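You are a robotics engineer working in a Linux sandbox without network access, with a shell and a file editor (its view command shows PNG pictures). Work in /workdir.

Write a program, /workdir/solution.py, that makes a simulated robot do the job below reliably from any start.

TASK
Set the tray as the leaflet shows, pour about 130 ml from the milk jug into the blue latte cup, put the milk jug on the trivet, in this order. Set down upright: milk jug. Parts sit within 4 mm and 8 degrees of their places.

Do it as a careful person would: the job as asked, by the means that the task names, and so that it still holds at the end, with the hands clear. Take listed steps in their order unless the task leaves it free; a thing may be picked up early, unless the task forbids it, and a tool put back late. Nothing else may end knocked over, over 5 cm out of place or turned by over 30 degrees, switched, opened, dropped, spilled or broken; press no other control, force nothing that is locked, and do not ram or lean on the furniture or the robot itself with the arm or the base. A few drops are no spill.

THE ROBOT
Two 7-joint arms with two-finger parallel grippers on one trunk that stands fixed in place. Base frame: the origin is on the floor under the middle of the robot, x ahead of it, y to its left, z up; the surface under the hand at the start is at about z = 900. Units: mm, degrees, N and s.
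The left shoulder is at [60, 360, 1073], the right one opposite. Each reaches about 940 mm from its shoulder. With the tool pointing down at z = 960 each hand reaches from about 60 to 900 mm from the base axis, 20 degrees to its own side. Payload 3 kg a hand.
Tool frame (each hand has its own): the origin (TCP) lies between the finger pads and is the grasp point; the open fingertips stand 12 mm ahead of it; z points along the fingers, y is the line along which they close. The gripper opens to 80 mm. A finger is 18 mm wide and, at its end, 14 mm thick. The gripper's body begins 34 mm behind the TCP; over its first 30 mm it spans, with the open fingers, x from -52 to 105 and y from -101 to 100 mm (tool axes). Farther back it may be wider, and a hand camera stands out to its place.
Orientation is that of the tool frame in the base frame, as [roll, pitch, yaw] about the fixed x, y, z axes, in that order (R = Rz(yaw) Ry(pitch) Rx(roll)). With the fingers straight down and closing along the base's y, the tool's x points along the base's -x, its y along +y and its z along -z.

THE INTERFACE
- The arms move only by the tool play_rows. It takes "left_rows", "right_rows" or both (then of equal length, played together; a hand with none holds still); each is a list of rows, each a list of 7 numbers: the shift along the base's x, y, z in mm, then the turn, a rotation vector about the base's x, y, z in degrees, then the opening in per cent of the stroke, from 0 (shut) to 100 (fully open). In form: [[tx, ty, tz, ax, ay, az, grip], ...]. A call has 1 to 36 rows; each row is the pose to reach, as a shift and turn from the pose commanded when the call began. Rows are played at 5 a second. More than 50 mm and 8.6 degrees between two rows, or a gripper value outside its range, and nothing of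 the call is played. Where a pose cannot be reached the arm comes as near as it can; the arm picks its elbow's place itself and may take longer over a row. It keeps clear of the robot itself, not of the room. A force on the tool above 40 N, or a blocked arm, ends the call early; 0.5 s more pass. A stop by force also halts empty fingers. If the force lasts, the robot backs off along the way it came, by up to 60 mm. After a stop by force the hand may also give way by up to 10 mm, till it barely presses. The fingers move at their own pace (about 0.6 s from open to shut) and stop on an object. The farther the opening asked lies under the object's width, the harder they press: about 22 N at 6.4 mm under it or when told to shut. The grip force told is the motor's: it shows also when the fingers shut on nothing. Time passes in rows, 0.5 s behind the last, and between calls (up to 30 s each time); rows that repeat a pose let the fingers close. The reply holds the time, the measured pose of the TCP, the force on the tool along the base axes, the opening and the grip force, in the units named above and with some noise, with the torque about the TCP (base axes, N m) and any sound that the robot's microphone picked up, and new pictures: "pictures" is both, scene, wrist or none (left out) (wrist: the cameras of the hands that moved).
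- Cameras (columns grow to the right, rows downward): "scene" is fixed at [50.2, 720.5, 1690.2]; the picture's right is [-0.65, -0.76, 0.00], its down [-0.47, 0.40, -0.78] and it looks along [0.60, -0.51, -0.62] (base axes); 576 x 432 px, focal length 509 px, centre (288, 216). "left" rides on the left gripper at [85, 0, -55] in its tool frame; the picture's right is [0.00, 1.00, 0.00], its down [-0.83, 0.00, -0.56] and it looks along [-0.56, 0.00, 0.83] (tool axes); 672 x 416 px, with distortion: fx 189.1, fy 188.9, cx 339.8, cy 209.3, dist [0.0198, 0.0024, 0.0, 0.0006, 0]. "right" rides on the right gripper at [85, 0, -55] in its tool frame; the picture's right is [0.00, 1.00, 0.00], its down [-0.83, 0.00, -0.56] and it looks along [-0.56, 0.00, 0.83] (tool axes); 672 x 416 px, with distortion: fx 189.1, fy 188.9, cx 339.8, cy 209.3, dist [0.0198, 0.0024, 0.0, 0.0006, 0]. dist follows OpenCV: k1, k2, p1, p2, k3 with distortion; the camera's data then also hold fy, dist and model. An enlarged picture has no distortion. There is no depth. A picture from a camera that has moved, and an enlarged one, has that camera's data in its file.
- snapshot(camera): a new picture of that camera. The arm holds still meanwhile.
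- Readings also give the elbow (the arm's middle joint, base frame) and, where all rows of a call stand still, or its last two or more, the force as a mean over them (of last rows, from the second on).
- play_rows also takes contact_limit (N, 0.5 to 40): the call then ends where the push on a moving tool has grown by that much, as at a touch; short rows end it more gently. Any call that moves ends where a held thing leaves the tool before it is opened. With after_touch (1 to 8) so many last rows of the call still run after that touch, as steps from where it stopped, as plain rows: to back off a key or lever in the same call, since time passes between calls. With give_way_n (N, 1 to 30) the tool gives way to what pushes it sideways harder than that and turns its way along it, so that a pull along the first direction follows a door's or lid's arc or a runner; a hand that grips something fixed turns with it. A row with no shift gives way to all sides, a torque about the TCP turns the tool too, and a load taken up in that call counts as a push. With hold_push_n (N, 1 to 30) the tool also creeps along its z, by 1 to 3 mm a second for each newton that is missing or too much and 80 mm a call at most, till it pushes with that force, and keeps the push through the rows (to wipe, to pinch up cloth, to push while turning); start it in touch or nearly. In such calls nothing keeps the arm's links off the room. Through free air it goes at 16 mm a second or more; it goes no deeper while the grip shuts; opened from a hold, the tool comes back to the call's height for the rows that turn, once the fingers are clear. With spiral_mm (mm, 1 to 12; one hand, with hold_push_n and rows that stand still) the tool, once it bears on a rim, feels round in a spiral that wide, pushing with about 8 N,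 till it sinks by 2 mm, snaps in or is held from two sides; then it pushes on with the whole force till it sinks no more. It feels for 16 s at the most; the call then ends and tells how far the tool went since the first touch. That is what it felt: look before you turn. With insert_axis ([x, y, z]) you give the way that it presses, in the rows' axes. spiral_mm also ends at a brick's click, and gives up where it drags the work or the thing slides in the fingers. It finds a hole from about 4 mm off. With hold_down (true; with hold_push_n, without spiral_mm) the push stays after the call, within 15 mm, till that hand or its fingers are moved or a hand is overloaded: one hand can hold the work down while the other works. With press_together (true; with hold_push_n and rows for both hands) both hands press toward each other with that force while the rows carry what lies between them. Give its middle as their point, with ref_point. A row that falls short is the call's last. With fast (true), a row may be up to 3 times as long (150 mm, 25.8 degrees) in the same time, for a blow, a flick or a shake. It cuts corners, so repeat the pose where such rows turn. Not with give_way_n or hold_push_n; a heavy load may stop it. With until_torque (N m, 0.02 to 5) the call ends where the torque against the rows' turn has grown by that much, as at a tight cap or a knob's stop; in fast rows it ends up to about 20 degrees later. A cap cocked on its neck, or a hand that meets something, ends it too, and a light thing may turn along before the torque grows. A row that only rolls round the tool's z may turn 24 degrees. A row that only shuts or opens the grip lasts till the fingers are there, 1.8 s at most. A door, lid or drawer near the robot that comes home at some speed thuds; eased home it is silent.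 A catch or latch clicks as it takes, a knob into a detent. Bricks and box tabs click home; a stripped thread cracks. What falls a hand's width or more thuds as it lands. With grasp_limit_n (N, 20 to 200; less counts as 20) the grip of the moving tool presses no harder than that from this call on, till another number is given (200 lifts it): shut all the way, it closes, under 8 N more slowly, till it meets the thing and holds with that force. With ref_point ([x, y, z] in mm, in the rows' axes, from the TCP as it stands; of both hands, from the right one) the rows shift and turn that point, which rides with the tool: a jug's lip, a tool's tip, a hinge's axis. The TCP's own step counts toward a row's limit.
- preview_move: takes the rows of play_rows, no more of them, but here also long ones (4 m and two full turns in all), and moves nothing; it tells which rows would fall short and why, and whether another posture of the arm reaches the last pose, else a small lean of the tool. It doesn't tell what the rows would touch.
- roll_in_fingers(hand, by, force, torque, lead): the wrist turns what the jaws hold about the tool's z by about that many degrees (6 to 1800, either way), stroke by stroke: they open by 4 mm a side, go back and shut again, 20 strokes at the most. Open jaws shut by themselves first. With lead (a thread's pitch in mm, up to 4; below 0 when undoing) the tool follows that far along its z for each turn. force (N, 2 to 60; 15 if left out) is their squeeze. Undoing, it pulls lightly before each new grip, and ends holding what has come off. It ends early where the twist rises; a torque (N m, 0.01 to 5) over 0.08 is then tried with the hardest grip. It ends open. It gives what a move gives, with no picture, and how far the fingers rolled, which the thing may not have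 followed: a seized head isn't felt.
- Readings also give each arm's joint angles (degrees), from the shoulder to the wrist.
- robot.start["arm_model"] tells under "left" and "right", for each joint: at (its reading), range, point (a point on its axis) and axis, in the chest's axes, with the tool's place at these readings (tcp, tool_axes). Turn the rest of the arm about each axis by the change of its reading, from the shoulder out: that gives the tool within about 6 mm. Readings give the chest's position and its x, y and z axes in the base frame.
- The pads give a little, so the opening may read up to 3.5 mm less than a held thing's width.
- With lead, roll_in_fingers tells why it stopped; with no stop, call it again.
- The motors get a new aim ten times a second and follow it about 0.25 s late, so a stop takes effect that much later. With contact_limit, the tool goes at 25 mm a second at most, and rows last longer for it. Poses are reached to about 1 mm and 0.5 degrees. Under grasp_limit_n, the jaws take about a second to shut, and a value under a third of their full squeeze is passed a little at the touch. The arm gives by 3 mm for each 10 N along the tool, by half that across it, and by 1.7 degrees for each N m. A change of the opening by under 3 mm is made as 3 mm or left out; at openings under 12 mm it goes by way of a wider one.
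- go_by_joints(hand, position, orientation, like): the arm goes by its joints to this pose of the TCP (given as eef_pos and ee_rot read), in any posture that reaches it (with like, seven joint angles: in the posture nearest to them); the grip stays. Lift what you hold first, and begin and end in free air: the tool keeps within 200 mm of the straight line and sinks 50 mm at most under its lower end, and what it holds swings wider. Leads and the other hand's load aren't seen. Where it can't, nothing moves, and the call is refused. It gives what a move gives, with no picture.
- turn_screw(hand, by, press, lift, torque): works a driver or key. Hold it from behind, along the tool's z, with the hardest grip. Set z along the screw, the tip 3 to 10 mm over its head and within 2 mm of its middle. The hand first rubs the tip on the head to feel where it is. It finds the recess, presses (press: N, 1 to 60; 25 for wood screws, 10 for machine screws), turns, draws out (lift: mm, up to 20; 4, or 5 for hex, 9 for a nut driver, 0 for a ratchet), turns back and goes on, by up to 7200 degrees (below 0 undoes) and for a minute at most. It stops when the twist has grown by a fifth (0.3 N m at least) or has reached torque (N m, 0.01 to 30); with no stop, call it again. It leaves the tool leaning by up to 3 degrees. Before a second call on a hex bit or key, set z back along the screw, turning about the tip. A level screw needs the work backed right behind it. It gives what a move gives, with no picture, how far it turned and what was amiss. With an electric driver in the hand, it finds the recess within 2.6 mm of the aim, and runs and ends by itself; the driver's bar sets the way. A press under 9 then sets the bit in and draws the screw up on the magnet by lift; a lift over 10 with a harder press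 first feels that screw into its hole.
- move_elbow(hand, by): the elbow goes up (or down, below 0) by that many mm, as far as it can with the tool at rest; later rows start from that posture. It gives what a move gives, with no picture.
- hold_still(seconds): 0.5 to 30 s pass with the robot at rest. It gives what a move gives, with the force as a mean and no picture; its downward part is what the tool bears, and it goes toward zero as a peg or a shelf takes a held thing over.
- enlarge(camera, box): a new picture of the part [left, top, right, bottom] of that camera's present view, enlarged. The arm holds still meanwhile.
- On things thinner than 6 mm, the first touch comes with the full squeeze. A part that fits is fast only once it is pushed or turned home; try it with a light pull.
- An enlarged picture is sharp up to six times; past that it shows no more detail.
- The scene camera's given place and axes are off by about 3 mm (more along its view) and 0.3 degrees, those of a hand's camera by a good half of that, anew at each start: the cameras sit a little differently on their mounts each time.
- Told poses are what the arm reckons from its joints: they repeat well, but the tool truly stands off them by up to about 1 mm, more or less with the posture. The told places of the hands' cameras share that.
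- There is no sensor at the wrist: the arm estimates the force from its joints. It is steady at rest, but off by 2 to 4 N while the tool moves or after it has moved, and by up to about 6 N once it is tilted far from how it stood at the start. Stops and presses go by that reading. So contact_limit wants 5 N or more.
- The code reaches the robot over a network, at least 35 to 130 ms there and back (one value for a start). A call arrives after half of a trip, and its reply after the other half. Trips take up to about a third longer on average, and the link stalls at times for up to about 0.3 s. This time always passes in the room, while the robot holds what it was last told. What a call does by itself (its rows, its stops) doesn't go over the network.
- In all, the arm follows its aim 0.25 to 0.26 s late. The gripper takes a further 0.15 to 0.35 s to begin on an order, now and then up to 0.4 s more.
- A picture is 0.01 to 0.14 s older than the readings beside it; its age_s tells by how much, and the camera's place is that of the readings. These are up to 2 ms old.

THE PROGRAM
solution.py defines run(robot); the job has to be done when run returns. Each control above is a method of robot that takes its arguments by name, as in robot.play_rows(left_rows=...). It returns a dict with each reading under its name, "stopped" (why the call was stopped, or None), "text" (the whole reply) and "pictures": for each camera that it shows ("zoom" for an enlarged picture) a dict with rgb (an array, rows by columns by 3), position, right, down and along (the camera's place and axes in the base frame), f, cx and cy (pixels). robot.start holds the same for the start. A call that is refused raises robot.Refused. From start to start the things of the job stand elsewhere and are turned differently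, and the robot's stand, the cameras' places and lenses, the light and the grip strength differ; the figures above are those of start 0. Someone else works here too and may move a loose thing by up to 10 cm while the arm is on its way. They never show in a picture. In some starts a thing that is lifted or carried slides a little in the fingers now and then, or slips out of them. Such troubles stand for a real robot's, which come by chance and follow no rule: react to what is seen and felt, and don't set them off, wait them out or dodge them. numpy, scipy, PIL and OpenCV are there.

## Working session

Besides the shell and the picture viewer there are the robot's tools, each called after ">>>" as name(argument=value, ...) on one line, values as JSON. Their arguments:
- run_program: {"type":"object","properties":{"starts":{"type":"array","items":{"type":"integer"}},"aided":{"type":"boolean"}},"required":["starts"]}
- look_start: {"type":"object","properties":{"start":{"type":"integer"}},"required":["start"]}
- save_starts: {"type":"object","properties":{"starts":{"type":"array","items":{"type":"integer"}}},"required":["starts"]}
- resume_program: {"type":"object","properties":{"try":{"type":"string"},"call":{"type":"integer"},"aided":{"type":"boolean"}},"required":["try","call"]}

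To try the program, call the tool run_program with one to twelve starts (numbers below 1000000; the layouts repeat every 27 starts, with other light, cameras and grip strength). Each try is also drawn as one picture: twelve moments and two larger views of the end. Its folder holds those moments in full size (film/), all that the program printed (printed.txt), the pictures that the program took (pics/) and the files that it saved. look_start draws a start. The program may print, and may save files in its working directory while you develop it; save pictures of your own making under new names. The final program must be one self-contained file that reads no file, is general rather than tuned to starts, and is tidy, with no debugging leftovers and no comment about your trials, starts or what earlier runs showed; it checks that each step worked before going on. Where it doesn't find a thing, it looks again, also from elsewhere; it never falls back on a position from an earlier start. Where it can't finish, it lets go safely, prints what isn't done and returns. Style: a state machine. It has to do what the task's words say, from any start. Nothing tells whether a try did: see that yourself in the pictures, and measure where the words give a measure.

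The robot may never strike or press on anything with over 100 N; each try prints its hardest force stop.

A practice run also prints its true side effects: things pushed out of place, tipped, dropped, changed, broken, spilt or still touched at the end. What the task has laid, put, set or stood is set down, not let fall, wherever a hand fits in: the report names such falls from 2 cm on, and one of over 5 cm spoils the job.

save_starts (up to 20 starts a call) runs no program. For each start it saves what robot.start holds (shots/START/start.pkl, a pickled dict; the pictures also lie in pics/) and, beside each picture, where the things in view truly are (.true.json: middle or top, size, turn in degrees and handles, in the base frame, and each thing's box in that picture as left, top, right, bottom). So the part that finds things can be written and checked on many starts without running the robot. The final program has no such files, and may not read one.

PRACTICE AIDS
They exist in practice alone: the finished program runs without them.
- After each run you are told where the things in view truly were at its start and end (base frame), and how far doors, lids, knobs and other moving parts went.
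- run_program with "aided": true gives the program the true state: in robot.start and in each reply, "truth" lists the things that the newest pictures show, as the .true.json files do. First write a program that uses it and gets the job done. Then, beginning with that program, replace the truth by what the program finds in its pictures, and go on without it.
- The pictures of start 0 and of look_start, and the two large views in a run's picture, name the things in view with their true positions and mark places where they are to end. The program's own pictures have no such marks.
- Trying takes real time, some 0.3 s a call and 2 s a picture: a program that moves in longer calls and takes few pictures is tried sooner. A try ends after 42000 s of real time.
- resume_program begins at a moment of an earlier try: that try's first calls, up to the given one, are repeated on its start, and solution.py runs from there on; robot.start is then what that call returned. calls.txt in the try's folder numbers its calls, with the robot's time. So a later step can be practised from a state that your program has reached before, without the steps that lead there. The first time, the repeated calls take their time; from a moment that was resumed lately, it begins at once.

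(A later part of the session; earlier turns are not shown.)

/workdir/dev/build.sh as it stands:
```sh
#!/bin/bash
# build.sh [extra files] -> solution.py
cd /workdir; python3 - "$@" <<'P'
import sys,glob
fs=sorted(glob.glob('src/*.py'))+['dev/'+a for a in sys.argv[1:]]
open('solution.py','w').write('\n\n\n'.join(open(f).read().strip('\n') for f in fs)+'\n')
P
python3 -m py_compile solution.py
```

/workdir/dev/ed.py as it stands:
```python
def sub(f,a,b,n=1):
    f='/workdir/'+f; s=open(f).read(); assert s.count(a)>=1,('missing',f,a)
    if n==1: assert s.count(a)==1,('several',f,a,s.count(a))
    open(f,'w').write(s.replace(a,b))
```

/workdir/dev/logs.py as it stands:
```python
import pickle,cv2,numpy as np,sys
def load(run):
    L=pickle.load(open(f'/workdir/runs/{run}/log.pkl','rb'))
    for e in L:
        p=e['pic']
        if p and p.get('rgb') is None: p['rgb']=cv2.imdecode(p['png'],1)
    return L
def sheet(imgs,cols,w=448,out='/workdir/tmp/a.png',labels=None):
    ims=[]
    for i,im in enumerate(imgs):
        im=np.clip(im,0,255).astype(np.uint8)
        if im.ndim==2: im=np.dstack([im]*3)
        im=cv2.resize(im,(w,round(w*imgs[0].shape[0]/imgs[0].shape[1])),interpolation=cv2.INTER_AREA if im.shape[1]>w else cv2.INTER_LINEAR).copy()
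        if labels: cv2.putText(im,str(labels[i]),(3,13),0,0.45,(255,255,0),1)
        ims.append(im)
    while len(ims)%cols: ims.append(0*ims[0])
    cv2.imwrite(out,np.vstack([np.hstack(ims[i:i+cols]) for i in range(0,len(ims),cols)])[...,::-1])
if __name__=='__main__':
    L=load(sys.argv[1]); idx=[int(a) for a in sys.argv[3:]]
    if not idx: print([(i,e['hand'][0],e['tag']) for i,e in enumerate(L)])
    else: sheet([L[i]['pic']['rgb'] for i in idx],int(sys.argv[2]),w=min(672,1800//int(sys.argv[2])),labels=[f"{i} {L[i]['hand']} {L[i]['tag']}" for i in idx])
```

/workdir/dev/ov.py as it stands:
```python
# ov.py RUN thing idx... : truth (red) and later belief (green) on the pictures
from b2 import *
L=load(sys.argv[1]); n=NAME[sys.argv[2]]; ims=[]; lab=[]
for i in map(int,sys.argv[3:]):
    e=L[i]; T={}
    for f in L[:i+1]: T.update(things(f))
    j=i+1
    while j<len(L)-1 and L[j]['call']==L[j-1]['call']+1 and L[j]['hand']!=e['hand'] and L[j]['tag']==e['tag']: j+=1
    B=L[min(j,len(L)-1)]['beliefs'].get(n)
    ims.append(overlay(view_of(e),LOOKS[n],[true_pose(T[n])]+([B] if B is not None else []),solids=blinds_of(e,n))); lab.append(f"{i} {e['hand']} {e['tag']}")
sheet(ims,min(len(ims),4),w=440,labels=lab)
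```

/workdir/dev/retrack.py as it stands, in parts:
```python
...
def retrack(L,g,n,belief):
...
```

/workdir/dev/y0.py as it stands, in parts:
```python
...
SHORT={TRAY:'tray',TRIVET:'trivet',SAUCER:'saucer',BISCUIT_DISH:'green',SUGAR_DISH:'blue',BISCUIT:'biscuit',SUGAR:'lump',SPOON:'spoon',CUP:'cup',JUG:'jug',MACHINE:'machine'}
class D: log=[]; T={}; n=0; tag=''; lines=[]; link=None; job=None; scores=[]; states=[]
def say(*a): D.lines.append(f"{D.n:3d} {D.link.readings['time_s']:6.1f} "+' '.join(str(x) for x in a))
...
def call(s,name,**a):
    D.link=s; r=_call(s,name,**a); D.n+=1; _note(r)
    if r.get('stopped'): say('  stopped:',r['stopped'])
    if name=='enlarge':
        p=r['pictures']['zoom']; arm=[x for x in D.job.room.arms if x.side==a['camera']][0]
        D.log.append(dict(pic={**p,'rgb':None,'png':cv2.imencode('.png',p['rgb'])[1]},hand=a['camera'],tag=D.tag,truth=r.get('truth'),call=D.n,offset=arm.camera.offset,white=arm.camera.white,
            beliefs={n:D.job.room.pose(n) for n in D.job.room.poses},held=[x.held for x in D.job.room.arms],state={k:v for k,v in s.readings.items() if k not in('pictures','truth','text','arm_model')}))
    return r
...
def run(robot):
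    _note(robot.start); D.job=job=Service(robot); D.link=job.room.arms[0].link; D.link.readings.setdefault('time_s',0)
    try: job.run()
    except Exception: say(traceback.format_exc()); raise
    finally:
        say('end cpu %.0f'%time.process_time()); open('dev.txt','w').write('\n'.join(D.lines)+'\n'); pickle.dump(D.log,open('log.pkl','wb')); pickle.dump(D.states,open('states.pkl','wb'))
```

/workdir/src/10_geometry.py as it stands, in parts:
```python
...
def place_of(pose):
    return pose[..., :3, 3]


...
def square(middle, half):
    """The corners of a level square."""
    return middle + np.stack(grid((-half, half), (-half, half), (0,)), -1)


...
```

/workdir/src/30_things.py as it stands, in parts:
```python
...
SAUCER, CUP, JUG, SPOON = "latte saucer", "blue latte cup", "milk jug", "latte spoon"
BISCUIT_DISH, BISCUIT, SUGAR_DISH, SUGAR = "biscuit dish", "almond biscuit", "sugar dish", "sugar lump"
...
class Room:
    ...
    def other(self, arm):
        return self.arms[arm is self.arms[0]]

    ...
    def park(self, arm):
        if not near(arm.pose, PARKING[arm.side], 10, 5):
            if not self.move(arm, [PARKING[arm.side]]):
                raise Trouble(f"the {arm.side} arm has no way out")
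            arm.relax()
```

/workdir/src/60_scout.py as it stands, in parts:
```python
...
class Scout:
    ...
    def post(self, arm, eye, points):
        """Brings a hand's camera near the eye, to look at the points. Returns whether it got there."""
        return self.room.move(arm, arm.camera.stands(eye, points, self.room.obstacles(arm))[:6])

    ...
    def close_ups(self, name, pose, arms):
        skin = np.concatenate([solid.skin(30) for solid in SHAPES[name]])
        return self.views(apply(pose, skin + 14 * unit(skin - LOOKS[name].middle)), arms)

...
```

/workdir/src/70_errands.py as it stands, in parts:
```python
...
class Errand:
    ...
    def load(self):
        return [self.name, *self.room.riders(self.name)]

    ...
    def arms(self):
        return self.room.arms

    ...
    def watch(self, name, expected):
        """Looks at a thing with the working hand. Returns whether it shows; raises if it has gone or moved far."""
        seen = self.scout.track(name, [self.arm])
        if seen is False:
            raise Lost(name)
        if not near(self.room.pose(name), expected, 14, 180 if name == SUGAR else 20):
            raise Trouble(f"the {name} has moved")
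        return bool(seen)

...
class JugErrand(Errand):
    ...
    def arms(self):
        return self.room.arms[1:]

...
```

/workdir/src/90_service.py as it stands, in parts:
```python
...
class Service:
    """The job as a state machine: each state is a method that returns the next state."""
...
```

```bash
cd /workdir && export OMP_NUM_THREADS=1 OPENBLAS_NUM_THREADS=1; python3 - <<'E'
import sys; sys.path.insert(0,'dev')
from ed import sub
sub('src/70_errands.py','14, 180 if name == SUGAR else 20)','14, 25)')
sub('dev/y0.py','''    if r.get('stopped'): say(''','''    D.trace.append(dict(n=D.n,name=name,args={k:(v[-1],len(v)) if k.endswith('_rows') else v for k,v in a.items()},state={k:v for k,v in s.readings.items() if k not in('pictures','truth','text','arm_model')},T={k:(t['centre'],t['yaw'],t['tilt']) for k,t in D.T.items() if k in SHORT},text=r.get('text','')[-300:] if r.get('stopped') or name=='move_elbow' else ''))
    if r.get('stopped'): say(''')
sub('dev/y0.py','scores=[]; states=[]','scores=[]; states=[]; trace=[]')
sub('dev/y0.py',"pickle.dump(D.states,open('states.pkl','wb'))","pickle.dump(D.trace,open('trace.pkl','wb'))")
E
cat > dev/y1.py <<'E'
# top-down pictures of jug and cup before and after
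def tops(job):
    room=job.room
    for n,h in((JUG,110),(CUP,65)):
        arm=room.arms[1] if n==JUG else room.arms[0]; room.park(room.other(arm)); p=place_of(room.poses[n])
        for e in((0,0,170),(-15,0,330),(-45,25,200),(-15,-45,200)):
            if job.scout.post(arm,p+(0,0,h)+e,square(p+(0,0,h-30),40)):
                D.tag='top '+SHORT[n]; job.scout.close_ups(n,room.poses[n],[arm])
        room.park(arm)
_sv,_fi=Service.survey,Service.finish
def sv(s): r=_sv(s); tops(s); return r
def fi(s): tops(s); return _fi(s)
Service.survey,Service.finish=sv,fi
E
bash dev/build.sh y0.py y1.py
```

```text
(no output)
```

>>> run_program(starts=[0,18,5], aided=true)

```text
start 0: the program ran to its end; ended at 522 s after 414 calls; force stops 0; side effects: none; picture: runs/017_start0/film.png
truly, at the start (base frame, mm): serving board middle [594.0, 74.0, 908.0], turned -93.0 degrees; latte saucer middle [707.0, -218.0, 920.0], turned 81.0 degrees; blue latte cup middle [776.0, 134.0, 932.0], turned 110.0 degrees; biscuit dish middle [632.0, -361.0, 921.0], turned 99.0 degrees; sugar dish middle [577.0, -161.0, 919.0], turned -8.0 degrees; almond biscuit middle [615.0, -464.0, 916.0], turned -100.0 degrees; sugar lump middle [725.0, -440.0, 918.0], turned -141.0 degrees; latte spoon middle [553.0, -261.0, 923.0], turned -90.0 degrees; milk jug middle [765.0, -13.0, 955.0], turned -118.0 degrees; trivet middle [898.0, -185.0, 904.0], turned -176.0 degrees; crockery board middle [635.0, -302.0, 909.0], turned -90.0 degrees; power button middle [902.0, 174.0, 1192.0], slid to -0.0 (shut 0.0, open 2.0); dose dial middle [893.0, 131.0, 1176.0], turned to 60.0 degrees (shut 0.0, open 60.0); grind button middle [896.0, 174.0, 1168.0], slid to -0.0 (shut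 0.0, open 2.0)
truly, at the end (base frame, mm): serving board middle [594.0, 74.0, 908.0], turned -93.0 degrees; latte saucer middle [597.0, 151.0, 921.0], turned 105.0 degrees; blue latte cup middle [600.0, 170.0, 951.0], turned 88.0 degrees; biscuit dish middle [625.0, 24.0, 922.0], turned 123.0 degrees; sugar dish middle [621.0, -49.0, 920.0], turned 25.0 degrees; almond biscuit middle [625.0, 20.0, 929.0], turned -73.0 degrees; sugar lump middle [621.0, -52.0, 927.0], turned -94.0 degrees; latte spoon middle [536.0, -4.0, 915.0], turned -91.0 degrees; milk jug middle [889.0, -176.0, 963.0], turned 147.0 degrees; trivet middle [898.0, -185.0, 904.0], turned -176.0 degrees; crockery board middle [635.0, -302.0, 909.0], turned -90.0 degrees; power button middle [902.0, 174.0, 1192.0], slid to -0.0 (shut 0.0, open 2.0); dose dial middle [893.0, 131.0, 1176.0], turned to 60.0 degrees (shut 0.0, open 60.0); grind button middle [896.0, 174.0, 1168.0], slid to -0.0 (shut 0.0, open 2.0)
truly, parts that move: power button slides from 0 (shut) to 2 (open) mm: -0 at the start, -0 to -0 on the way, -0 at the end; dose dial turns from 0 (shut) to 60 (open) degrees: 60 at the start, 60 to 60 on the way, 60 at the end; grind button slides from 0 (shut) to 2 (open) mm: -0 at the start, -0 to -0 on the way, -0 at the end; two-cup button slides from 0 (shut) to 2 (open) mm: -0 at the start, -0 to -0 on the way, -0 at the end; one-cup button slides from 0 (shut) to 2 (open) mm: -0 at the start, -0 to -0 on the way, -0 at the end; steam wand turns from 0 (shut) to 45 (open) degrees: -0 at the start, -0 to -0 on the way, -0 at the end; program button slides from 0 (shut) to 2 (open) mm: -0 at the start, -0 to -0 on the way, -0 at the end; top coffee cabinet drawer slides from 0 (shut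) to 475 (open) mm: 0 at the start, 0 to 0 on the way, 0 at the end
milk jug: only -6 ml are in the cup
Done, with 121 ml of milk.

start 18: the program ran to its end; ended at 543 s after 401 calls; force stops 0; side effects: serving biscuit broken; picture: runs/017_start18/film.png
truly, at the start (base frame, mm): serving board middle [539.0, 232.0, 908.0], turned -88.0 degrees; latte saucer middle [633.0, -65.0, 920.0], turned 4.0 degrees; blue latte cup middle [726.0, 284.0, 932.0], turned 110.0 degrees; biscuit dish middle [647.0, -210.0, 921.0], turned -91.0 degrees; sugar dish middle [458.0, -225.0, 919.0], turned 7.0 degrees; almond biscuit middle [655.0, -288.0, 920.0], turned 51.0 degrees; sugar lump middle [607.0, -323.0, 908.0], turned 15.0 degrees; latte spoon middle [495.0, -109.0, 923.0], turned -91.0 degrees; milk jug middle [714.0, 125.0, 955.0], turned -112.0 degrees; trivet middle [857.0, -71.0, 904.0], turned 69.0 degrees; one-cup button middle [849.0, 205.0, 1180.0], slid to -0.0 (shut 0.0, open 2.0); program button middle [849.0, 236.0, 1180.0], slid to -0.0 (shut 0.0, open 2.0); dose dial middle [843.0, 281.0, 1176.0], turned to 60.0 degrees (shut 0.0, open 60.0); two-cup button middle [849.0, 174.0, 1180.0], slid to -0.0 (shut 0.0, open 2.0); power button middle [852.0, 324.0, 1192.0], slid to -0.0 (shut 0.0, open 2.0); grind button middle [846.0, 324.0, 1168.0], slid to -0.0 (shut 0.0, open 2.0)
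truly, at the end (base frame, mm): serving board middle [539.0, 232.0, 908.0], turned -88.0 degrees; latte saucer middle [537.0, 311.0, 921.0], turned 56.0 degrees; blue latte cup middle [726.0, 284.0, 932.0], turned 110.0 degrees; biscuit dish middle [574.0, 184.0, 922.0], turned -20.0 degrees; sugar dish middle [578.0, 111.0, 920.0], turned 81.0 degrees; almond biscuit middle [7843.0, -36852.0, -59990.0], turned 52.0 degrees; sugar lump middle [576.0, 111.0, 927.0], turned 2.0 degrees; latte spoon middle [494.0, -93.0, 922.0], turned -91.0 degrees; milk jug middle [714.0, 125.0, 955.0], turned -112.0 degrees; trivet middle [857.0, -71.0, 904.0], turned 69.0 degrees; crockery board middle [576.0, -151.0, 909.0], turned -91.0 degrees; top coffee cabinet drawer middle [655.0, 200.0, 771.0], slid to 0.0 (shut 0.0, open 475.0)
truly, parts that move: one-cup button slides from 0 (shut) to 2 (open) mm: -0 at the start, -0 to -0 on the way, -0 at the end; program button slides from 0 (shut) to 2 (open) mm: -0 at the start, -0 to -0 on the way, -0 at the end; dose dial turns from 0 (shut) to 60 (open) degrees: 60 at the start, 60 to 60 on the way, 60 at the end; two-cup button slides from 0 (shut) to 2 (open) mm: -0 at the start, -0 to -0 on the way, -0 at the end; power button slides from 0 (shut) to 2 (open) mm: -0 at the start, -0 to -0 on the way, -0 at the end; grind button slides from 0 (shut) to 2 (open) mm: -0 at the start, -0 to -0 on the way, -0 at the end; steam wand turns from 0 (shut) to 45 (open) degrees: -0 at the start, -0 to -0 on the way, -0 at the end; steam dial turns from 0 (shut) to 60 (open) degrees: 0 at the start, 0 to 0 on the way, 0 at the end
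biscuit dish: the right arm was stopped: stopped in row 12 (right hand): the held thing left the tool; the commanded pose is now the measured one
almond biscuit: the almond biscuit is not where it was
almond biscuit: there is no way to take the almond biscuit
almond biscuit: there is no way to take the almond biscuit
almond biscuit: there is no way to take the almond biscuit
almond biscuit: there is no way to take the almond biscuit
almond biscuit: there is no way to take the almond biscuit
latte spoon: can't find the serving board
latte spoon: can't find the serving board
latte spoon: can't find the serving board
latte spoon: can't find the serving board
latte spoon: can't find the serving board
latte spoon: can't find the serving board
latte spoon: the left arm fell short
blue latte cup: the left arm has no way out
blue latte cup: the left arm has no way out
blue latte cup: the left arm has no way out
blue latte cup: the left arm has no way out
blue latte cup: the left arm has no way out
blue latte cup: the left arm has no way out
end: the left arm has no way out
Not done: the almond biscuit is not in its place; the latte spoon is not in its place; the blue latte cup is not in its place; the milk jug is not in its place; the milk is not poured

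start 5: the program ran to its end; ended at 512 s after 415 calls; force stops 0; side effects: serving biscuit broken; picture: runs/017_start5/film.png
truly, at the start (base frame, mm): serving board middle [600.0, 262.0, 908.0], turned -90.0 degrees; latte saucer middle [696.0, -21.0, 920.0], turned 124.0 degrees; blue latte cup middle [776.0, 334.0, 932.0], turned 110.0 degrees; biscuit dish middle [740.0, -196.0, 921.0], turned 175.0 degrees; sugar dish middle [584.0, -263.0, 915.0], turned 31.0 degrees; almond biscuit middle [645.0, -186.0, 920.0], turned 52.0 degrees; sugar lump middle [522.0, 8.0, 918.0], turned 94.0 degrees; latte spoon middle [556.0, -58.0, 923.0], turned -90.0 degrees; milk jug middle [765.0, 186.0, 955.0], turned -118.0 degrees; trivet middle [908.0, 8.0, 904.0], turned -73.0 degrees; crockery board middle [639.0, -98.0, 909.0], turned -90.0 degrees
truly, at the end (base frame, mm): serving board middle [604.0, 263.0, 908.0], turned -91.0 degrees; latte saucer middle [606.0, 342.0, 921.0], turned 157.0 degrees; blue latte cup middle [776.0, 334.0, 932.0], turned 110.0 degrees; biscuit dish middle [637.0, 215.0, 922.0], turned -86.0 degrees; sugar dish middle [636.0, 141.0, 920.0], turned 159.0 degrees; almond biscuit middle [7893.0, -36802.0, -59990.0], turned 52.0 degrees; sugar lump middle [636.0, 141.0, 927.0], turned 88.0 degrees; latte spoon middle [555.0, -60.0, 923.0], turned -90.0 degrees; milk jug middle [765.0, 186.0, 955.0], turned -118.0 degrees; trivet middle [908.0, 8.0, 904.0], turned -73.0 degrees; crockery board middle [639.0, -98.0, 909.0], turned -90.0 degrees; top coffee cabinet drawer middle [705.0, 250.0, 771.0], slid to 0.0 (shut 0.0, open 475.0); bar cloth middle [818.0, -403.0, 901.0], its own corners [[739.0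, -318.0, 901.0], [734.0, -477.0, 901.0], [893.0, -484.0, 903.0], [898.0, -325.0, 901.0]], 100% lying open; two-cup button middle [899.0, 224.0, 1180.0], slid to -0.0 (shut 0.0, open 2.0)
truly, parts that move: power button slides from 0 (shut) to 2 (open) mm: -0 at the start, -0 to -0 on the way, -0 at the end; grind button slides from 0 (shut) to 2 (open) mm: -0 at the start, -0 to -0 on the way, -0 at the end; dose dial turns from 0 (shut) to 60 (open) degrees: 60 at the start, 60 to 60 on the way, 60 at the end; program button slides from 0 (shut) to 2 (open) mm: -0 at the start, -0 to -0 on the way, -0 at the end; one-cup button slides from 0 (shut) to 2 (open) mm: -0 at the start, -0 to -0 on the way, -0 at the end; two-cup button slides from 0 (shut) to 2 (open) mm: -0 at the start, -0 to -0 on the way, -0 at the end; steam wand turns from 0 (shut) to 45 (open) degrees: -0 at the start, -0 to -0 on the way, -0 at the end; steam dial turns from 0 (shut) to 60 (open) degrees: 0 at the start, 0 to 0 on the way, 0 at the end
latte saucer: the latte saucer doesn't sit right
almond biscuit: the almond biscuit is not where it was
almond biscuit: there is no way to take the almond biscuit
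almond biscuit: the almond biscuit leaves no room for that grasp
almond biscuit: there is no way to take the almond biscuit
almond biscuit: the almond biscuit is not where it was
almond biscuit: the almond biscuit is not where it was
latte spoon: can't find the serving board
latte spoon: can't find the serving board
latte spoon: can't find the serving board
latte spoon: can't find the serving board
latte spoon: can't find the serving board
latte spoon: can't find the serving board
blue latte cup: the right arm fell short
blue latte cup: the right arm fell short
blue latte cup: the right arm fell short
blue latte cup: the right arm fell short
blue latte cup: the right arm fell short
blue latte cup: the right arm fell short
end: the left arm has no way out
Not done: the almond biscuit is not in its place; the latte spoon is not in its place; the blue latte cup is not in its place; the milk jug is not in its place; the milk is not poured
```

```bash
cd /workdir
cut -c1-170 runs/017_start18/dev.txt | sed -n 14,75p
```

```text
 72   86.5 approach saucer right o 79.9 q [-10 -49   1 131   0  98  -9]
 74   90.2   #50 track saucer r True 0.76/0.37/0.75/0.37 moved 1.4 err [-1.  -0.8 -0.1] tilt 0.6/0 
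 76   92.2   #51 track saucer r True 0.75/0.42/0.75/0.42 moved 0.6 err [-0.6 -0.8 -0.3] tilt 0.1/0 
 79   94.5   #52 track saucer r True 0.74/0.41/0.74/0.41 moved 0.7 err [ 0.1 -0.8 -0. ] tilt 0.2/0 
 79   94.5 take saucer right o 20.4 q [  5  20  36 116 -50  51  17]
 85  104.3   #53 track saucer r True 0.64/0.25/0.66/0.26 moved 1.6 err [-2.4  0.8  1.6] tilt 27.6/27 held o=0.7
 85  104.3 carry saucer right o 0.7 q [ 13  18  30 116 -67  60  29]
 86  109.8 set_down saucer right o 0.7 q [ 30  38  38  93 -92  44   8]
 87  109.8   #54 track tray r True 0.66/0.14/0.67/0.15 moved 1.7 err [ 0.7 -0.6 -0.9] tilt 0.1/0 yaw -0.7 
 88  109.8   #55 track saucer r True 0.69/0.29/0.73/0.32 moved 0.6 err [-1.9 -2.3  1.9] tilt 22.1/22 held o=0.7
 95  124.0 check saucer right o 24.0 q [ 23  41  48  93 -70  48  -9]
 96  124.0   #56 track tray r True 0.52/0.11/0.55/0.12 moved 0.7 err [ 0.7 -1.2 -1.1] tilt 0.1/0 yaw -0.6 
 97  124.0   #57 track saucer r True 0.68/0.40/0.68/0.40 moved 1.3 err [ 0.4 -1.1 -0.1] tilt 0.2/0 
 97  124.0   placed saucer True [1.2 0.5 0.  0.2] TRUE [-1.   0.8 -0.5] yaw 0.0 tilt 0
 97  124.0 approach green right o 24.0 q [ 23  41  48  93 -70  48  -9]
 99  130.5   #58 track green r True 0.59/0.25/0.61/0.26 moved 1.8 err [ 0.5 -1.  -0.8] tilt 0.5/0 
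101  132.7   #59 track green r True 0.62/0.34/0.62/0.34 moved 1.0 err [-0.2 -0.5 -0.9] tilt 1.0/0 
104  135.1   #60 track green r True 0.64/0.36/0.65/0.37 moved 0.3 err [ 0.2 -0.2 -0.9] tilt 0.3/0 
104  135.1 take green right o 71.5 q [-36  29  55 112 -30  54 -29]
110  141.5   #61 track green r True 0.58/0.27/0.58/0.26 moved 0.9 err [ 0.4 -0.1 -1. ] tilt 0.4/0 held o=56.4
110  141.5 carry green right o 56.4 q [-37  28  56 112 -29  55 -29]
111  145.7   stopped: stopped in row 12 (right hand): the held thing left the tool; the commanded pose is now the measured one
111  145.7 SETBACK the right arm was stopped: stopped in row 12 (right hand): the held thing left the tool; the commanded pose is now the measured one
111  145.7 recover green right o 0.0 q [ -3  45  61  84 -40  75 -54]
111  145.7 search green right o 0.0 q [ -3  45  61  84 -40  75 -54]
117  151.1   #65 spot green True 0.60* | 0.60* err [-0.  -2.  -1.8] tilt 0.1/0 cpu 0.5
117  151.1 approach green left o 79.9 q [ -7 -13  14 102   3  90   6]
121  165.4   #66 track green l True 0.60/0.32/0.61/0.33 moved 0.4 err [-0.  -1.5 -1.5] tilt 1.2/0 
123  167.7   #67 track green l True 0.60/0.32/0.61/0.33 moved 1.0 err [-0.5 -1.3 -0.7] tilt 1.6/0 
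125  169.4   #68 track green l True 0.58/0.30/0.58/0.30 moved 0.8 err [-0.1 -0.7 -0.5] tilt 1.0/0 
125  169.4 take green left o 72.0 q [ 10  22  24 111 -12  49 -61]
130  176.1   #69 track green l True 0.56/0.25/0.56/0.25 moved 1.0 err [0.  0.  0.3] tilt 0.7/0 held o=56.2
130  176.1 carry green left o 56.2 q [ 10  21  24 111 -11  50 -62]
131  179.4 set_down green left o 56.2 q [  1   8  18 126  -5  46 -52]
132  179.4   #70 track tray l True 0.73/0.20/0.73/0.20 moved 1.3 err [-0.1 -0.2 -0.8] tilt 0.0/0 yaw -0.5 
133  179.4   #71 track green l True 0.57/0.25/0.58/0.26 moved 0.4 err [0.2 0.3 0.2] tilt 0.1/1 held o=56.2
136  184.7   stopped: stopped in row 2 (left hand): the force on the tool changed by as much as was asked; the commanded pose now lies on the row's line, as far along as 
138  187.4 check green left o 66.2 q [  1   6  18 125  -4  49 -52]
139  187.4   #72 track tray l True 0.72/0.24/0.73/0.24 moved 0.3 err [-0.2 -0.3 -0.5] tilt 0.0/0 yaw -0.4 
140  187.4   #73 track green l True 0.63/0.35/0.63/0.35 moved 1.5 err [ 0.1 -0.6 -0.2] tilt 1.1/0 
140  187.4   placed green True [1.2 0.3 0.  1.1] TRUE [ 1.2 -0.7  0. ] yaw 0.0 tilt 0
140  187.4 approach biscuit right o 0.0 q [ -9 -49   0 131   1  98  -9]
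144  197.8   #74 track biscuit r True 0.80/0.52/0.80/0.52 moved 0.9 err [-1.4 -0.6 -1.6] tilt 3.7/0 
146  199.4   #75 track biscuit r True 0.70/0.42/0.74/0.46 moved 0.1 err [-1.5 -1.  -1.6] tilt 4.5/0 
149  201.4   #76 track biscuit r True 0.71/0.43/0.75/0.47 moved 0.8 err [-1.  -0.6 -1.5] tilt 5.9/0 
149  201.4 take biscuit right o 47.5 q [ -1  18   8 116  -4  47 -12]
153  206.2   TRUTH MOVED biscuit [655.0, -288.0, 920.0] [7843.0, -36852.0, -59990.0] yaw 51.0 52.0 tilt 1
153  206.2 SETBACK the almond biscuit is not where it was
153  206.2 recover biscuit right o 18.7 q [ -1  19   8 116  -4  45 -12]
155  208.9 search biscuit right o 28.6 q [ -1  15   9 115  -3  51 -13]
161  216.5   #80 spot biscuit False 0.45! | 0.38!  cpu 0.2
175  222.8   #92 spot biscuit True 0.53! 0.44! 0.35! 0.26! | 0.51! 0.49! err [-7038.7 36739.7 60914.6] tilt 53.6/1 cpu 0.9
179  234.8 SETBACK there is no way to take the almond biscuit
179  234.8 recover biscuit
179  234.8 search biscuit
185  243.3   #96 spot biscuit True 0.55! 0.40! 0.38! 0.34! | 0.43! err [-7034.  36739.8 60909. ] tilt 71.1/1 cpu 0.6
189  254.1 SETBACK there is no way to take the almond biscuit
189  254.1 recover biscuit
189  254.1 search biscuit
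195  261.8   #100 spot biscuit True 0.54! 0.40! 0.38! 0.37! | 0.51! err [-7023.2 36733.2 60904.5] tilt 56.1/1 cpu 0.7
199  272.0 SETBACK there is no way to take the almond biscuit
199  272.0 recover biscuit
```

```bash
cd /workdir && cat > dev/tr.py <<'E'
# tr.py RUN from to [thing]
import pickle,sys,numpy as np
T=pickle.load(open(f'/workdir/runs/{sys.argv[1]}/trace.pkl','rb'))
for t in T:
    if int(sys.argv[2])<=t['n']<=int(sys.argv[3]) and t['name']!='enlarge':
        a=t['args']; h='left' if 'left_rows' in a or a.get('hand')=='left' else 'right'; s=t['state']; r=a.get(h+'_rows')
        th=[f"{k[:12]} {v}" for k,v in t['T'].items() if len(sys.argv)>4 and k.endswith(sys.argv[4])]
        print(t['n'],'%.1f'%s['time_s'],h[0],(f"x{r[1]} g{r[0][6]*.8:.0f}" if r else t['name']),'T' if 'contact_limit' in a else '',s[h+'_eef_pos'],'F',s[h+'_contact_force'],'o',s[h+'_opening'],'gf',s[h+'_grip_force'],*(['q',np.round(s[h+'_joint angles']).astype(int)] if len(sys.argv)<5 else th),t['text'][-150:])
E
python3 - <<'E'
import pickle
for r in ('017_start0','017_start18','017_start5'):
    T=pickle.load(open(f'/workdir/runs/{r}/trace.pkl','rb')); out=[]
    for a,b in zip(T,T[1:]):
        for h in('left','right'):
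            if a['state'][h+'_grip_force']<3 and b['state'][h+'_grip_force']>3: out.append(f"{b['n']}{h[0]} o{b['state'][h+'_opening']} f{b['state'][h+'_grip_force']}")
    print(r,' | '.join(out))
E
python3 dev/tr.py 017_start18 149 155 biscuit; grep -n "biscuit" runs/017_start5/dev.txt | sed -n 2,10p | cut -c1-170;  grep -n "biscuit" runs/017_start0/dev.txt | sed -n 2,16p | cut -c1-170
```

```text
017_start0 83r o7.2 f22.2 | 108r o56.0 f22.0 | 130r o31.5 f21.8 | 154r o46.7 f22.0 | 176r o15.4 f21.9 | 198r o9.3 f21.6 | 217r o4.9 f22.2 | 258r o17.9 f21.8 | 274r o3.2 f22.1
017_start18 83r o7.4 f26.1 | 108r o56.4 f25.0 | 128l o56.2 f26.5 | 153r o18.7 f26.0 | 234l o46.3 f25.7 | 262r o14.9 f25.8 | 287l o9.1 f26.3
017_start5 81r o8.0 f34.6 | 103r o5.5 f34.2 | 127r o55.0 f33.9 | 150r o14.2 f34.2 | 252r o46.5 f33.8 | 275l o15.0 f33.8 | 297l o9.0 f34.1
150 202.4 r x1 g48  [653.4, -288.2, 942.2] F [0.0, -1.9, 1.7] o 47.5 gf 0.1 almond biscu ([655.0, -288.0, 920.0], 51.0, 0) 
151 203.2 r x1 g48  [654.7, -289.1, 941.2] F [0.8, -1.3, 2.8] o 47.5 gf 0.0 almond biscu ([655.0, -288.0, 920.0], 51.0, 0) 
152 204.4 r x2 g48 T [653.5, -288.2, 927.1] F [1.2, -1.1, 2.5] o 47.5 gf 0.0 almond biscu ([655.0, -288.0, 920.0], 51.0, 0) 
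153 206.2 r x4 g0  [653.3, -288.1, 926.4] F [-0.1, -1.8, 1.8] o 18.7 gf 26.0 almond biscu ([7843.0, -36852.0, -59990.0], 52.0, 1) 
154 207.5 r x3 g29  [653.3, -288.1, 926.4] F [0.0, -1.8, 2.1] o 28.6 gf 0.2 almond biscu ([7843.0, -36852.0, -59990.0], 52.0, 1) 
155 208.9 r x4 g29  [653.0, -288.8, 971.3] F [-0.4, -1.5, 2.7] o 28.6 gf 0.0 almond biscu ([7843.0, -36852.0, -59990.0], 52.0, 1) 
59:139  181.0 approach biscuit right o 65.0 q [  19   61   54   58  -55   71 -134]
60:141  186.8   #72 track biscuit r True 0.74/0.46/0.75/0.47 moved 1.5 err [ 1.6  0.6 -0.6] tilt 2.5/0 
61:143  188.4   #73 track biscuit r True 0.76/0.48/0.82/0.54 moved 2.8 err [ 1.7  0.5 -2. ] tilt 16.1/0 
62:146  191.1   #74 track biscuit r True 0.65/0.37/0.70/0.42 moved 0.7 err [ 1.9  0.  -1.5] tilt 20.2/0 
63:146  191.1 take biscuit right o 48.0 q [ -35   36   57  107  -32   60 -107]
64:150  196.2   TRUTH MOVED biscuit [645.0, -186.0, 920.0] [7893.0, -36802.0, -59990.0] yaw 52.0 52.0 tilt 0
65:150  196.2 SETBACK the almond biscuit is not where it was
66:150  196.2 recover biscuit right o 14.2 q [ -36   38   58  107  -29   58 -109]
67:152  199.1 search biscuit right o 24.2 q [ -38   35   60  105  -26   63 -111]
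43:119  154.5 approach biscuit right o 66.1 q [25 28 12 93 -8 59 -3]
44:121  160.2   #66 track biscuit r True 0.75/0.40/0.76/0.40 moved 1.1 err [ 0.1 -0.2  0.4] tilt 38.2/38 
45:123  162.0   #67 track biscuit r True 0.79/0.51/0.80/0.52 moved 2.2 err [-0.1  1.1 -1.4] tilt 36.4/38 
46:126  164.0   #68 track biscuit r True 0.74/0.46/0.79/0.51 moved 1.6 err [-0.6  0.2 -0.8] tilt 44.9/38 
47:126  164.0 take biscuit right o 48.1 q [-12  13   2 122   0  47 -93]
48:132  170.4   #69 track biscuit r True 0.81/0.39/0.88/0.45 moved 2.3 err [-0.7  0.5 -1.1] tilt 47.4/38 held o=31.5
49:132  170.4 carry biscuit right o 31.5 q [ -16   10    3  125   12   42 -100]
50:133  174.9 set_down biscuit right o 31.5 q [ 34  36  14  84 -47  79 -40]
52:135  174.9   #71 track biscuit r True 0.75/0.34/0.82/0.39 moved 1.8 err [-0.3 -0.6 -1.7] tilt 11.0/9 held o=31.5
54:138  178.2   #73 track biscuit r True 0.85/0.39/0.85/0.41 moved 0.6 err [ 0.  -1.7 -1. ] tilt 0.3/18 held o=31.5
55:143  185.4 check biscuit right o 41.4 q [ 41  46  13  67 -48  95 -47]
57:145  185.4   #75 track biscuit r True 0.80/0.52/0.87/0.59 moved 5.0 err [ 0.4  1.3 -1.6] tilt 13.0/0 
58:145  185.4   placed biscuit True [ 3.   0.4  0.  13. ] TRUE [4.  0.2 0.5] yaw 0.0 tilt 0
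119:240  299.0   #114 track biscuit lr True 0.75/0.47/0.76/0.48 moved 1.3 err [ 1.   1.4 -0.4] tilt 4.1/0 
126:248  299.0   placed biscuit True [3.4 0.1 0.  4.1] TRUE [4.  0.2 0.5] yaw 0.0 tilt 0
```

```bash
cd /workdir && python3 dev/logs.py 017_start18 4 76 78 79 80
```

```text
(no output)
```

View /workdir/tmp/a.png

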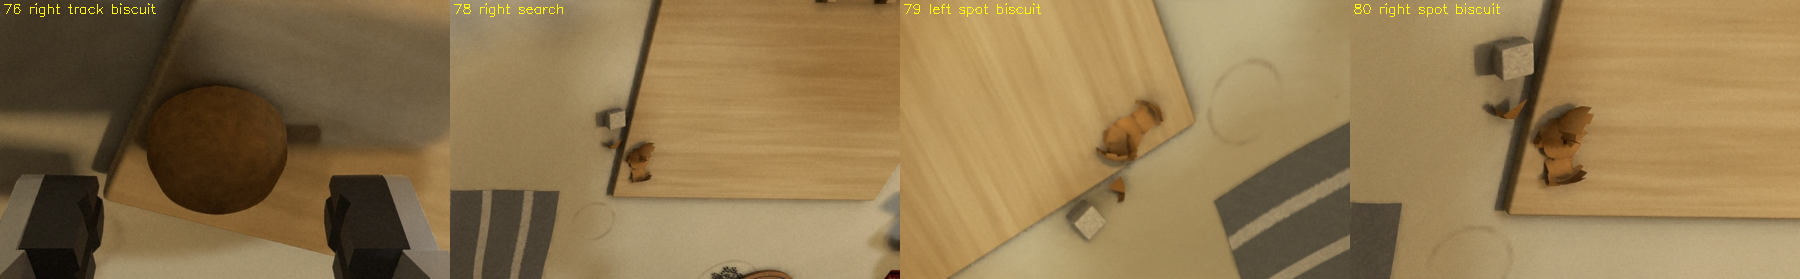

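```bash
cd /workdir && grep -n "approach spoon" -A24 runs/017_start18/dev.txt | cut -c1-170 | head -30; echo; grep -n "fell short" -B3 -A6 runs/017_start18/dev.txt | cut -c1-150 | head -14; echo;  grep -n "approach spoon" -A14 runs/017_start5/dev.txt | cut -c1-170 | head -20;  grep -n "fell short" -B3 -A3 runs/017_start5/dev.txt | cut -c1-150 | head -8
```

```text
117:274  373.4 approach spoon left o 56.4 q [ -9 -49   0 131   0  98  -9]
118-278  384.6   #131 track spoon l True 0.61/0.33/0.62/0.34 moved 2.2 err [-0.3 -1.5 -2.3] tilt 0.1/0 yaw -0.0 
119-280  386.8   #132 track spoon l True 0.64/0.36/0.64/0.36 moved 0.9 err [-0.5 -0.6 -2.4] tilt 0.1/0 yaw -0.2 
120-283  389.3   #133 track spoon l True 0.66/0.38/0.66/0.38 moved 0.4 err [-0.4 -0.5 -2. ] tilt 0.1/0 yaw -0.2 
121-283  389.3 take spoon left o 26.4 q [ 23  26  27 105 -15  52 -35]
122-289  395.9   #134 track spoon l True 0.73/0.30/0.73/0.30 moved 1.0 err [-0.2 -0.7 -1.6] tilt 0.3/1 yaw 0.2 held o=9.1
123-289  395.9 carry spoon left o 9.1 q [ 23  25  27 104 -14  54 -34]
124-290  399.1 set_down spoon left o 9.1 q [  5  -2  22 140   1  42 -63]
125-291  399.1   #135 track tray l None  moved 0.0 err [-0.6 -0.3 -0.7] tilt 0.2/0 yaw -0.3 
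126-294  402.5   #137 track tray lr False 0.32/0.02/0.32/0.02 moved 0.0 err [-0.6 -0.3 -0.7] tilt 0.2/0 yaw -0.3 
127-297  404.7   #139 spot tray False 0.16! |  cpu 0.9
128-300  407.9   #141 spot tray False 0.14! 0.05! |  cpu 1.7
129-303  411.8   #143 spot tray False 0.20! 0.14! 0.12! |  cpu 1.6
130-303  411.8 SETBACK can't find the serving board
131-303  411.8 recover spoon left o 9.1 q [  5  -2  22 140   1  42 -63]
132-304  411.8   #144 track spoon l True 0.73/0.31/0.74/0.32 moved 0.8 err [-0.3 -0.5 -1.2] tilt 0.6/1 yaw -0.5 held o=9.1
133-304  411.8 search spoon left o 9.1 q [  5  -2  22 140   1  42 -63]
134-306  418.2 carry spoon left o 9.1 q [  5  -2  22 140   1  42 -63]
135-307  419.1 set_down spoon left o 9.1 q [  5  -2  21 140   2  42 -64]
136-308  419.1   #145 track tray l None  moved 0.0 err [-0.6 -0.3 -0.7] tilt 0.2/0 yaw -0.3 
137-311  422.5   #147 track tray lr False 0.31/0.02/0.31/0.02 moved 0.0 err [-0.6 -0.3 -0.7] tilt 0.2/0 yaw -0.3 
138-314  424.7   #149 spot tray False 0.16! |  cpu 0.9
139-317  427.9   #151 spot tray False 0.14! 0.14! |  cpu 1.6
140-320  431.9   #153 spot tray False 0.20! 0.11! 0.04! |  cpu 1.6
141-320  431.9 SETBACK can't find the serving board

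185-389  514.4 SETBACK can't find the serving board
186-389  514.4 recover spoon left o 9.1 q [  5  -2  21 140   1  42 -63]
187-390  514.4   #195 track spoon l True 0.74/0.32/0.74/0.32 moved 0.5 err [ 0.2 -0.6 -0.6] tilt 0.4/0 yaw -0.4 held o=9.1
188:391  522.4 SETBACK the left arm fell short
189-391  522.4 recover spoon left o 9.1 q [164 -70 -93 102 -70  84  -7]
190-392  522.4   #196 track spoon l True 0.62/0.26/0.60/0.25 moved 1.0 err [ 1.3 -0.4 -1.4] tilt 1.9/1 yaw 0.9 held o=9.1
191-393  524.9   stopped: stopped in row 4 (left hand): the force on the tool changed by as much as was asked; the commanded pose now lies on the row'
192-395  527.9 search spoon left o 20.2 q [164 -72 -89 101 -72  88  -6]
193-395  527.9 approach cup right o 25.0 q [ -7 -38  45 122  42  61  26]
194-395  527.9 SETBACK the left arm has no way out

125:287  352.1 approach spoon left o 25.0 q [-10  18  33 112 -13  52  29]
126-289  356.5   #149 track spoon l True 0.64/0.36/0.64/0.36 moved 1.6 err [ 0.5 -2.6 -2.8] tilt 0.5/0 yaw 0.7 
127-291  359.4   #150 track spoon l True 0.65/0.37/0.66/0.38 moved 1.8 err [-0.9 -1.4 -2.5] tilt 0.5/0 yaw 0.6 
128-294  361.7   #151 track spoon l True 0.66/0.38/0.67/0.39 moved 0.5 err [-0.7 -1.3 -2.1] tilt 0.5/0 yaw 0.6 
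129-294  361.7 take spoon left o 25.0 q [ -1  35  48 101 -31  58 -30]
130-299  367.1   #152 track spoon l True 0.70/0.29/0.71/0.30 moved 0.7 err [-0.4 -1.3 -1.3] tilt 0.7/0 yaw 0.7 held o=9.0
131-299  367.1 carry spoon left o 9.0 q [ -1  34  48 101 -30  59 -31]
132-300  370.0 set_down spoon left o 9.0 q [-37   9  58 131 -12  45 -62]
133-301  370.0   #153 track tray l None  moved 0.0 err [-0.2 -0.2 -0.5] tilt 0.1/0 yaw 0.4 
134-304  374.0   #155 track tray lr False 0.32/0.02/0.32/0.02 moved 0.0 err [-0.2 -0.2 -0.5] tilt 0.1/0 yaw 0.4 
135-307  376.1   #157 spot tray False 0.19! |  cpu 0.9
136-310  378.6   #159 spot tray False 0.15! 0.08! |  cpu 1.2
137-313  381.8   #161 spot tray False 0.22! 0.12! 0.11! |  cpu 2.0
138-313  381.8 SETBACK can't find the serving board
139-313  381.8 recover spoon left o 9.0 q [-37   9  58 131 -12  45 -62]
196-401  488.6   stopped: stopped in row 4 (left hand): the force on the tool changed by as much as was asked; the commanded pose now lies on the row'
197-403  491.9 search spoon left o 20.0 q [-19  73  90  96 -73  88 -13]
198-403  491.9 approach cup left o 20.0 q [-19  73  90  96 -73  88 -13]
199:404  493.3 SETBACK the right arm fell short
200-404  493.3 recover cup left o 20.0 q [-19  73  90  96 -73  88 -13]
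201-404  493.3 search cup left o 20.0 q [-19  73  90  96 -73  88 -13]
202-404  493.3 approach cup left o 20.0 q [-19  73  90  96 -73  88 -13]
203:405  494.8 SETBACK the right arm fell short
```

```bash
cd /workdir && grep -n "approach jug" -A200 runs/017_start0/dev.txt | grep -v "track [tsgbl]" | cut -c1-140 | sed -n '9,200p' | awk 'NR<14 || !/level/ || NR%3==0' | head -60
```

```text
139:262  328.0 approach jug right o 27.9 q [24 37  7 69 -4 74 29]
140-265  338.6   #126 track jug r True 0.63/0.33/0.63/0.33 moved 1.8 err [ 1.3 -1.1  0.7] tilt 0.1/0 yaw 1.0 
141-268  340.7   #127 track jug r True 0.60/0.30/0.61/0.30 moved 0.2 err [ 1.4 -0.9  0.5] tilt 0.2/0 yaw 1.1 
142-270  342.3   #128 track jug r True 0.60/0.30/0.60/0.30 moved 0.3 err [ 1.7 -0.9  0.5] tilt 0.2/0 yaw 1.0 
143-270  342.3 take jug right o 16.0 q [-2 40 16 95 86 77 46]
144-276  349.2   #129 track jug r True 0.54/0.22/0.59/0.25 moved 3.4 err [ 2.8 -2.9  1.4] tilt 3.3/3 yaw 0.5 held o=2.9
145-276  349.2 pour jug right o 2.9 q [ 0 39 17 95 88 74 48]
146-277  349.2   #130 track cup l True 0.74/0.46/0.74/0.46 moved 1.1 err [0.7 0.1 1.3] tilt 0.1/0 yaw -0.9 
147-277  349.2   #130 level 21.64 clear 0.264 milk 0.0 tilt 3.3 true tilt 3 o 2.9
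148-279  357.3   #131 track jug r True 0.48/0.17/0.50/0.17 moved 2.1 err [ 1.9 -1.6  1.3] tilt 0.7/2 yaw 0.5 held o=2.9
149-281  361.6   #132 track cup l True 0.67/0.35/0.68/0.35 moved 0.1 err [0.5 0.  1.2] tilt 0.1/0 yaw -0.3 
150-281  361.6   #132 level 21.69 clear 0.247 milk 0.2 tilt 33.8 true tilt 34 o 2.9
151-283  363.1   #133 level 21.61 clear 0.250 milk -0.1 tilt 35.9 true tilt 36 o 2.9
153-287  365.2   #135 level 21.68 clear 0.258 milk 0.2 tilt 39.4 true tilt 39 o 2.9
156-293  368.4   #138 level 21.74 clear 0.244 milk 0.5 tilt 45.0 true tilt 45 o 2.9
159-299  371.5   #141 level 21.68 clear 0.286 milk 0.2 tilt 50.1 true tilt 50 o 2.9
162-306  378.4   #144 track cup l True 0.70/0.42/0.71/0.43 moved 0.1 err [0.6 0.  1.1] tilt 0.1/0 yaw -1.0 
164-306  378.4 SETBACK only -6 ml are in the cup
165-306  378.4 recover jug right o 2.9 q [ 11  10  32 134 121  63  25]
166-307  378.4   #145 track jug r True 0.51/0.18/0.50/0.18 moved 2.6 err [2.3 0.5 0.2] tilt 1.2/1 yaw 0.7 held o=2.9
167-307  378.4 search jug right o 2.9 q [ 11  10  32 134 121  63  25]
168-308  381.5 pour jug right o 2.9 q [ 11  10  32 134 122  62  25]
169-309  381.5   #146 track cup l True 0.71/0.43/0.71/0.43 moved 0.7 err [0.6 0.7 1.2] tilt 0.0/0 yaw -0.2 
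171-311  383.4   #147 track jug r True 0.53/0.19/0.53/0.19 moved 1.8 err [3.9 0.2 0.4] tilt 0.5/0 yaw -0.0 held o=2.9
172-313  388.5   #148 track cup l True 0.67/0.30/0.67/0.30 moved 0.2 err [0.8 0.6 1.2] tilt 0.0/0 yaw -0.2 
174-315  390.1   #149 level 20.33 clear 0.335 milk -6.2 tilt 45.6 true tilt 46 o 2.9
177-321  393.3   #152 level 20.35 clear 0.355 milk -6.1 tilt 50.9 true tilt 51 o 2.9
180-327  396.5   #155 level 22.36 clear 0.329 milk 3.4 tilt 56.2 true tilt 57 o 2.9
183-333  399.6   #158 level 30.25 clear 0.350 milk 42.6 tilt 60.1 true tilt 60 o 2.9
186-339  402.8   #161 level 37.49 clear 0.400 milk 80.9 tilt 64.0 true tilt 64 o 2.9
189-346  411.4   #164 track cup l True 0.73/0.45/0.73/0.45 moved 0.3 err [0.6 0.8 1.4] tilt 0.0/0 yaw -0.2 
191-349  415.2   #165 track jug r True 0.50/0.18/0.51/0.19 moved 1.9 err [ 2.5 -0.4  0.1] tilt 0.4/0 yaw 0.6 held o=2.9
192-349  415.2 carry jug right o 2.9 q [ 11   9  32 134 121  62  27]
193-351  425.5 set_down jug right o 2.9 q [ -4  40  13  91 112  54  39]
196-356  432.5   #169 track jug r True 0.62/0.27/0.62/0.27 moved 1.9 err [ 0.8 -1.6  0.3] tilt 0.8/1 yaw 0.1 held o=2.9
197-359  437.2   stopped: stopped in row 2 (right hand): the force on the tool changed by as much as was asked; the commanded pose now lies 
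198-361  440.1 check jug right o 16.0 q [ -7  37  13  98 112  58  36]
201-368  450.2   #173 track jug r True 0.66/0.38/0.68/0.40 moved 3.1 err [1.4 0.3 0.2] tilt 0.2/0 yaw 0.7 
202-368  450.2   placed jug True [2.9 0.7 0.  0.2] TRUE [-4.  -1.7  0. ] yaw 0.0 tilt 0
203-368  450.2 inspect inspection
211-386  459.3   #189 track cup lr True 0.76/0.48/0.76/0.48 moved 0.6 err [-1.   0.4  1.5] tilt 0.2/0 yaw -0.5 
212-390  476.7   #191 track jug lr True 0.63/0.35/0.63/0.35 moved 0.4 err [1.2 0.2 0.5] tilt 0.1/0 yaw 0.3 
213-390  476.7   placed saucer True [0.3 1.2 0.  0.2] TRUE [ 0.9 -1.  -0.5] yaw 0.0 tilt 0
214-390  476.7   placed green True [0.4 0.7 0.  0.4] TRUE [ 0.3 -0.4  0. ] yaw 0.0 tilt 0
215-390  476.7   placed biscuit True [3.6 0.3 0.  3. ] TRUE [4.  0.2 0.5] yaw 0.0 tilt 0
216-390  476.7   placed blue True [1.1 0.7 0.  1.1] TRUE [-0.6 -0.6 -0.5] yaw 0.0 tilt 0
217-390  476.7   placed lump True [2.2 0.1 0.4 1.3] TRUE [3.  0.2 0.5] yaw -1.0 tilt 0
218-390  476.7   placed spoon True [1.4 0.  1.8 0.2] TRUE [ 0.9 -1.8  0. ] yaw 2.0 tilt 0
219-390  476.7   placed cup True [2.4 0.1 0.4 0.2] TRUE [ 1.6 -2.3  0. ] yaw 1.0 tilt 0
220-390  476.7   placed jug True [2.7 1.1 0.  0.1] TRUE [-4.  -1.7  0. ] yaw 0.0 tilt 0
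221-412  517.1 finish None
222-414  521.5 end cpu 114
```

```bash
cd /workdir && export OMP_NUM_THREADS=1 OPENBLAS_NUM_THREADS=1; grep "#14[1-4] level" runs/017_start0/dev.txt; cat > tmp/q1.py <<'E'
import sys; sys.path.insert(0,'dev')
from b2 import *
A=load('017_start0'); B=load('017_start18')
ims=[A[i]['pic']['rgb'] for i in(141,142,143,144,146,152)]+[B[i]['pic']['rgb'] for i in(135,136,137)]
sheet(ims,3,w=600,labels=[141,142,143,144,146,152,135,136,137])
E
python3 tmp/q1.py
```

```text
299  371.5   #141 level 21.68 clear 0.286 milk 0.2 tilt 50.1 true tilt 50 o 2.9
301  372.6   #142 level 21.67 clear 0.279 milk 0.1 tilt 51.9 true tilt 52 o 2.9
303  373.6   #143 level 55.02 clear 0.021 milk 183.9 tilt 54.0 true tilt 54 o 2.9
306  378.4   #144 level 20.37 clear 0.146 milk -6.0 tilt 0.2 true tilt 1 o 2.9
```

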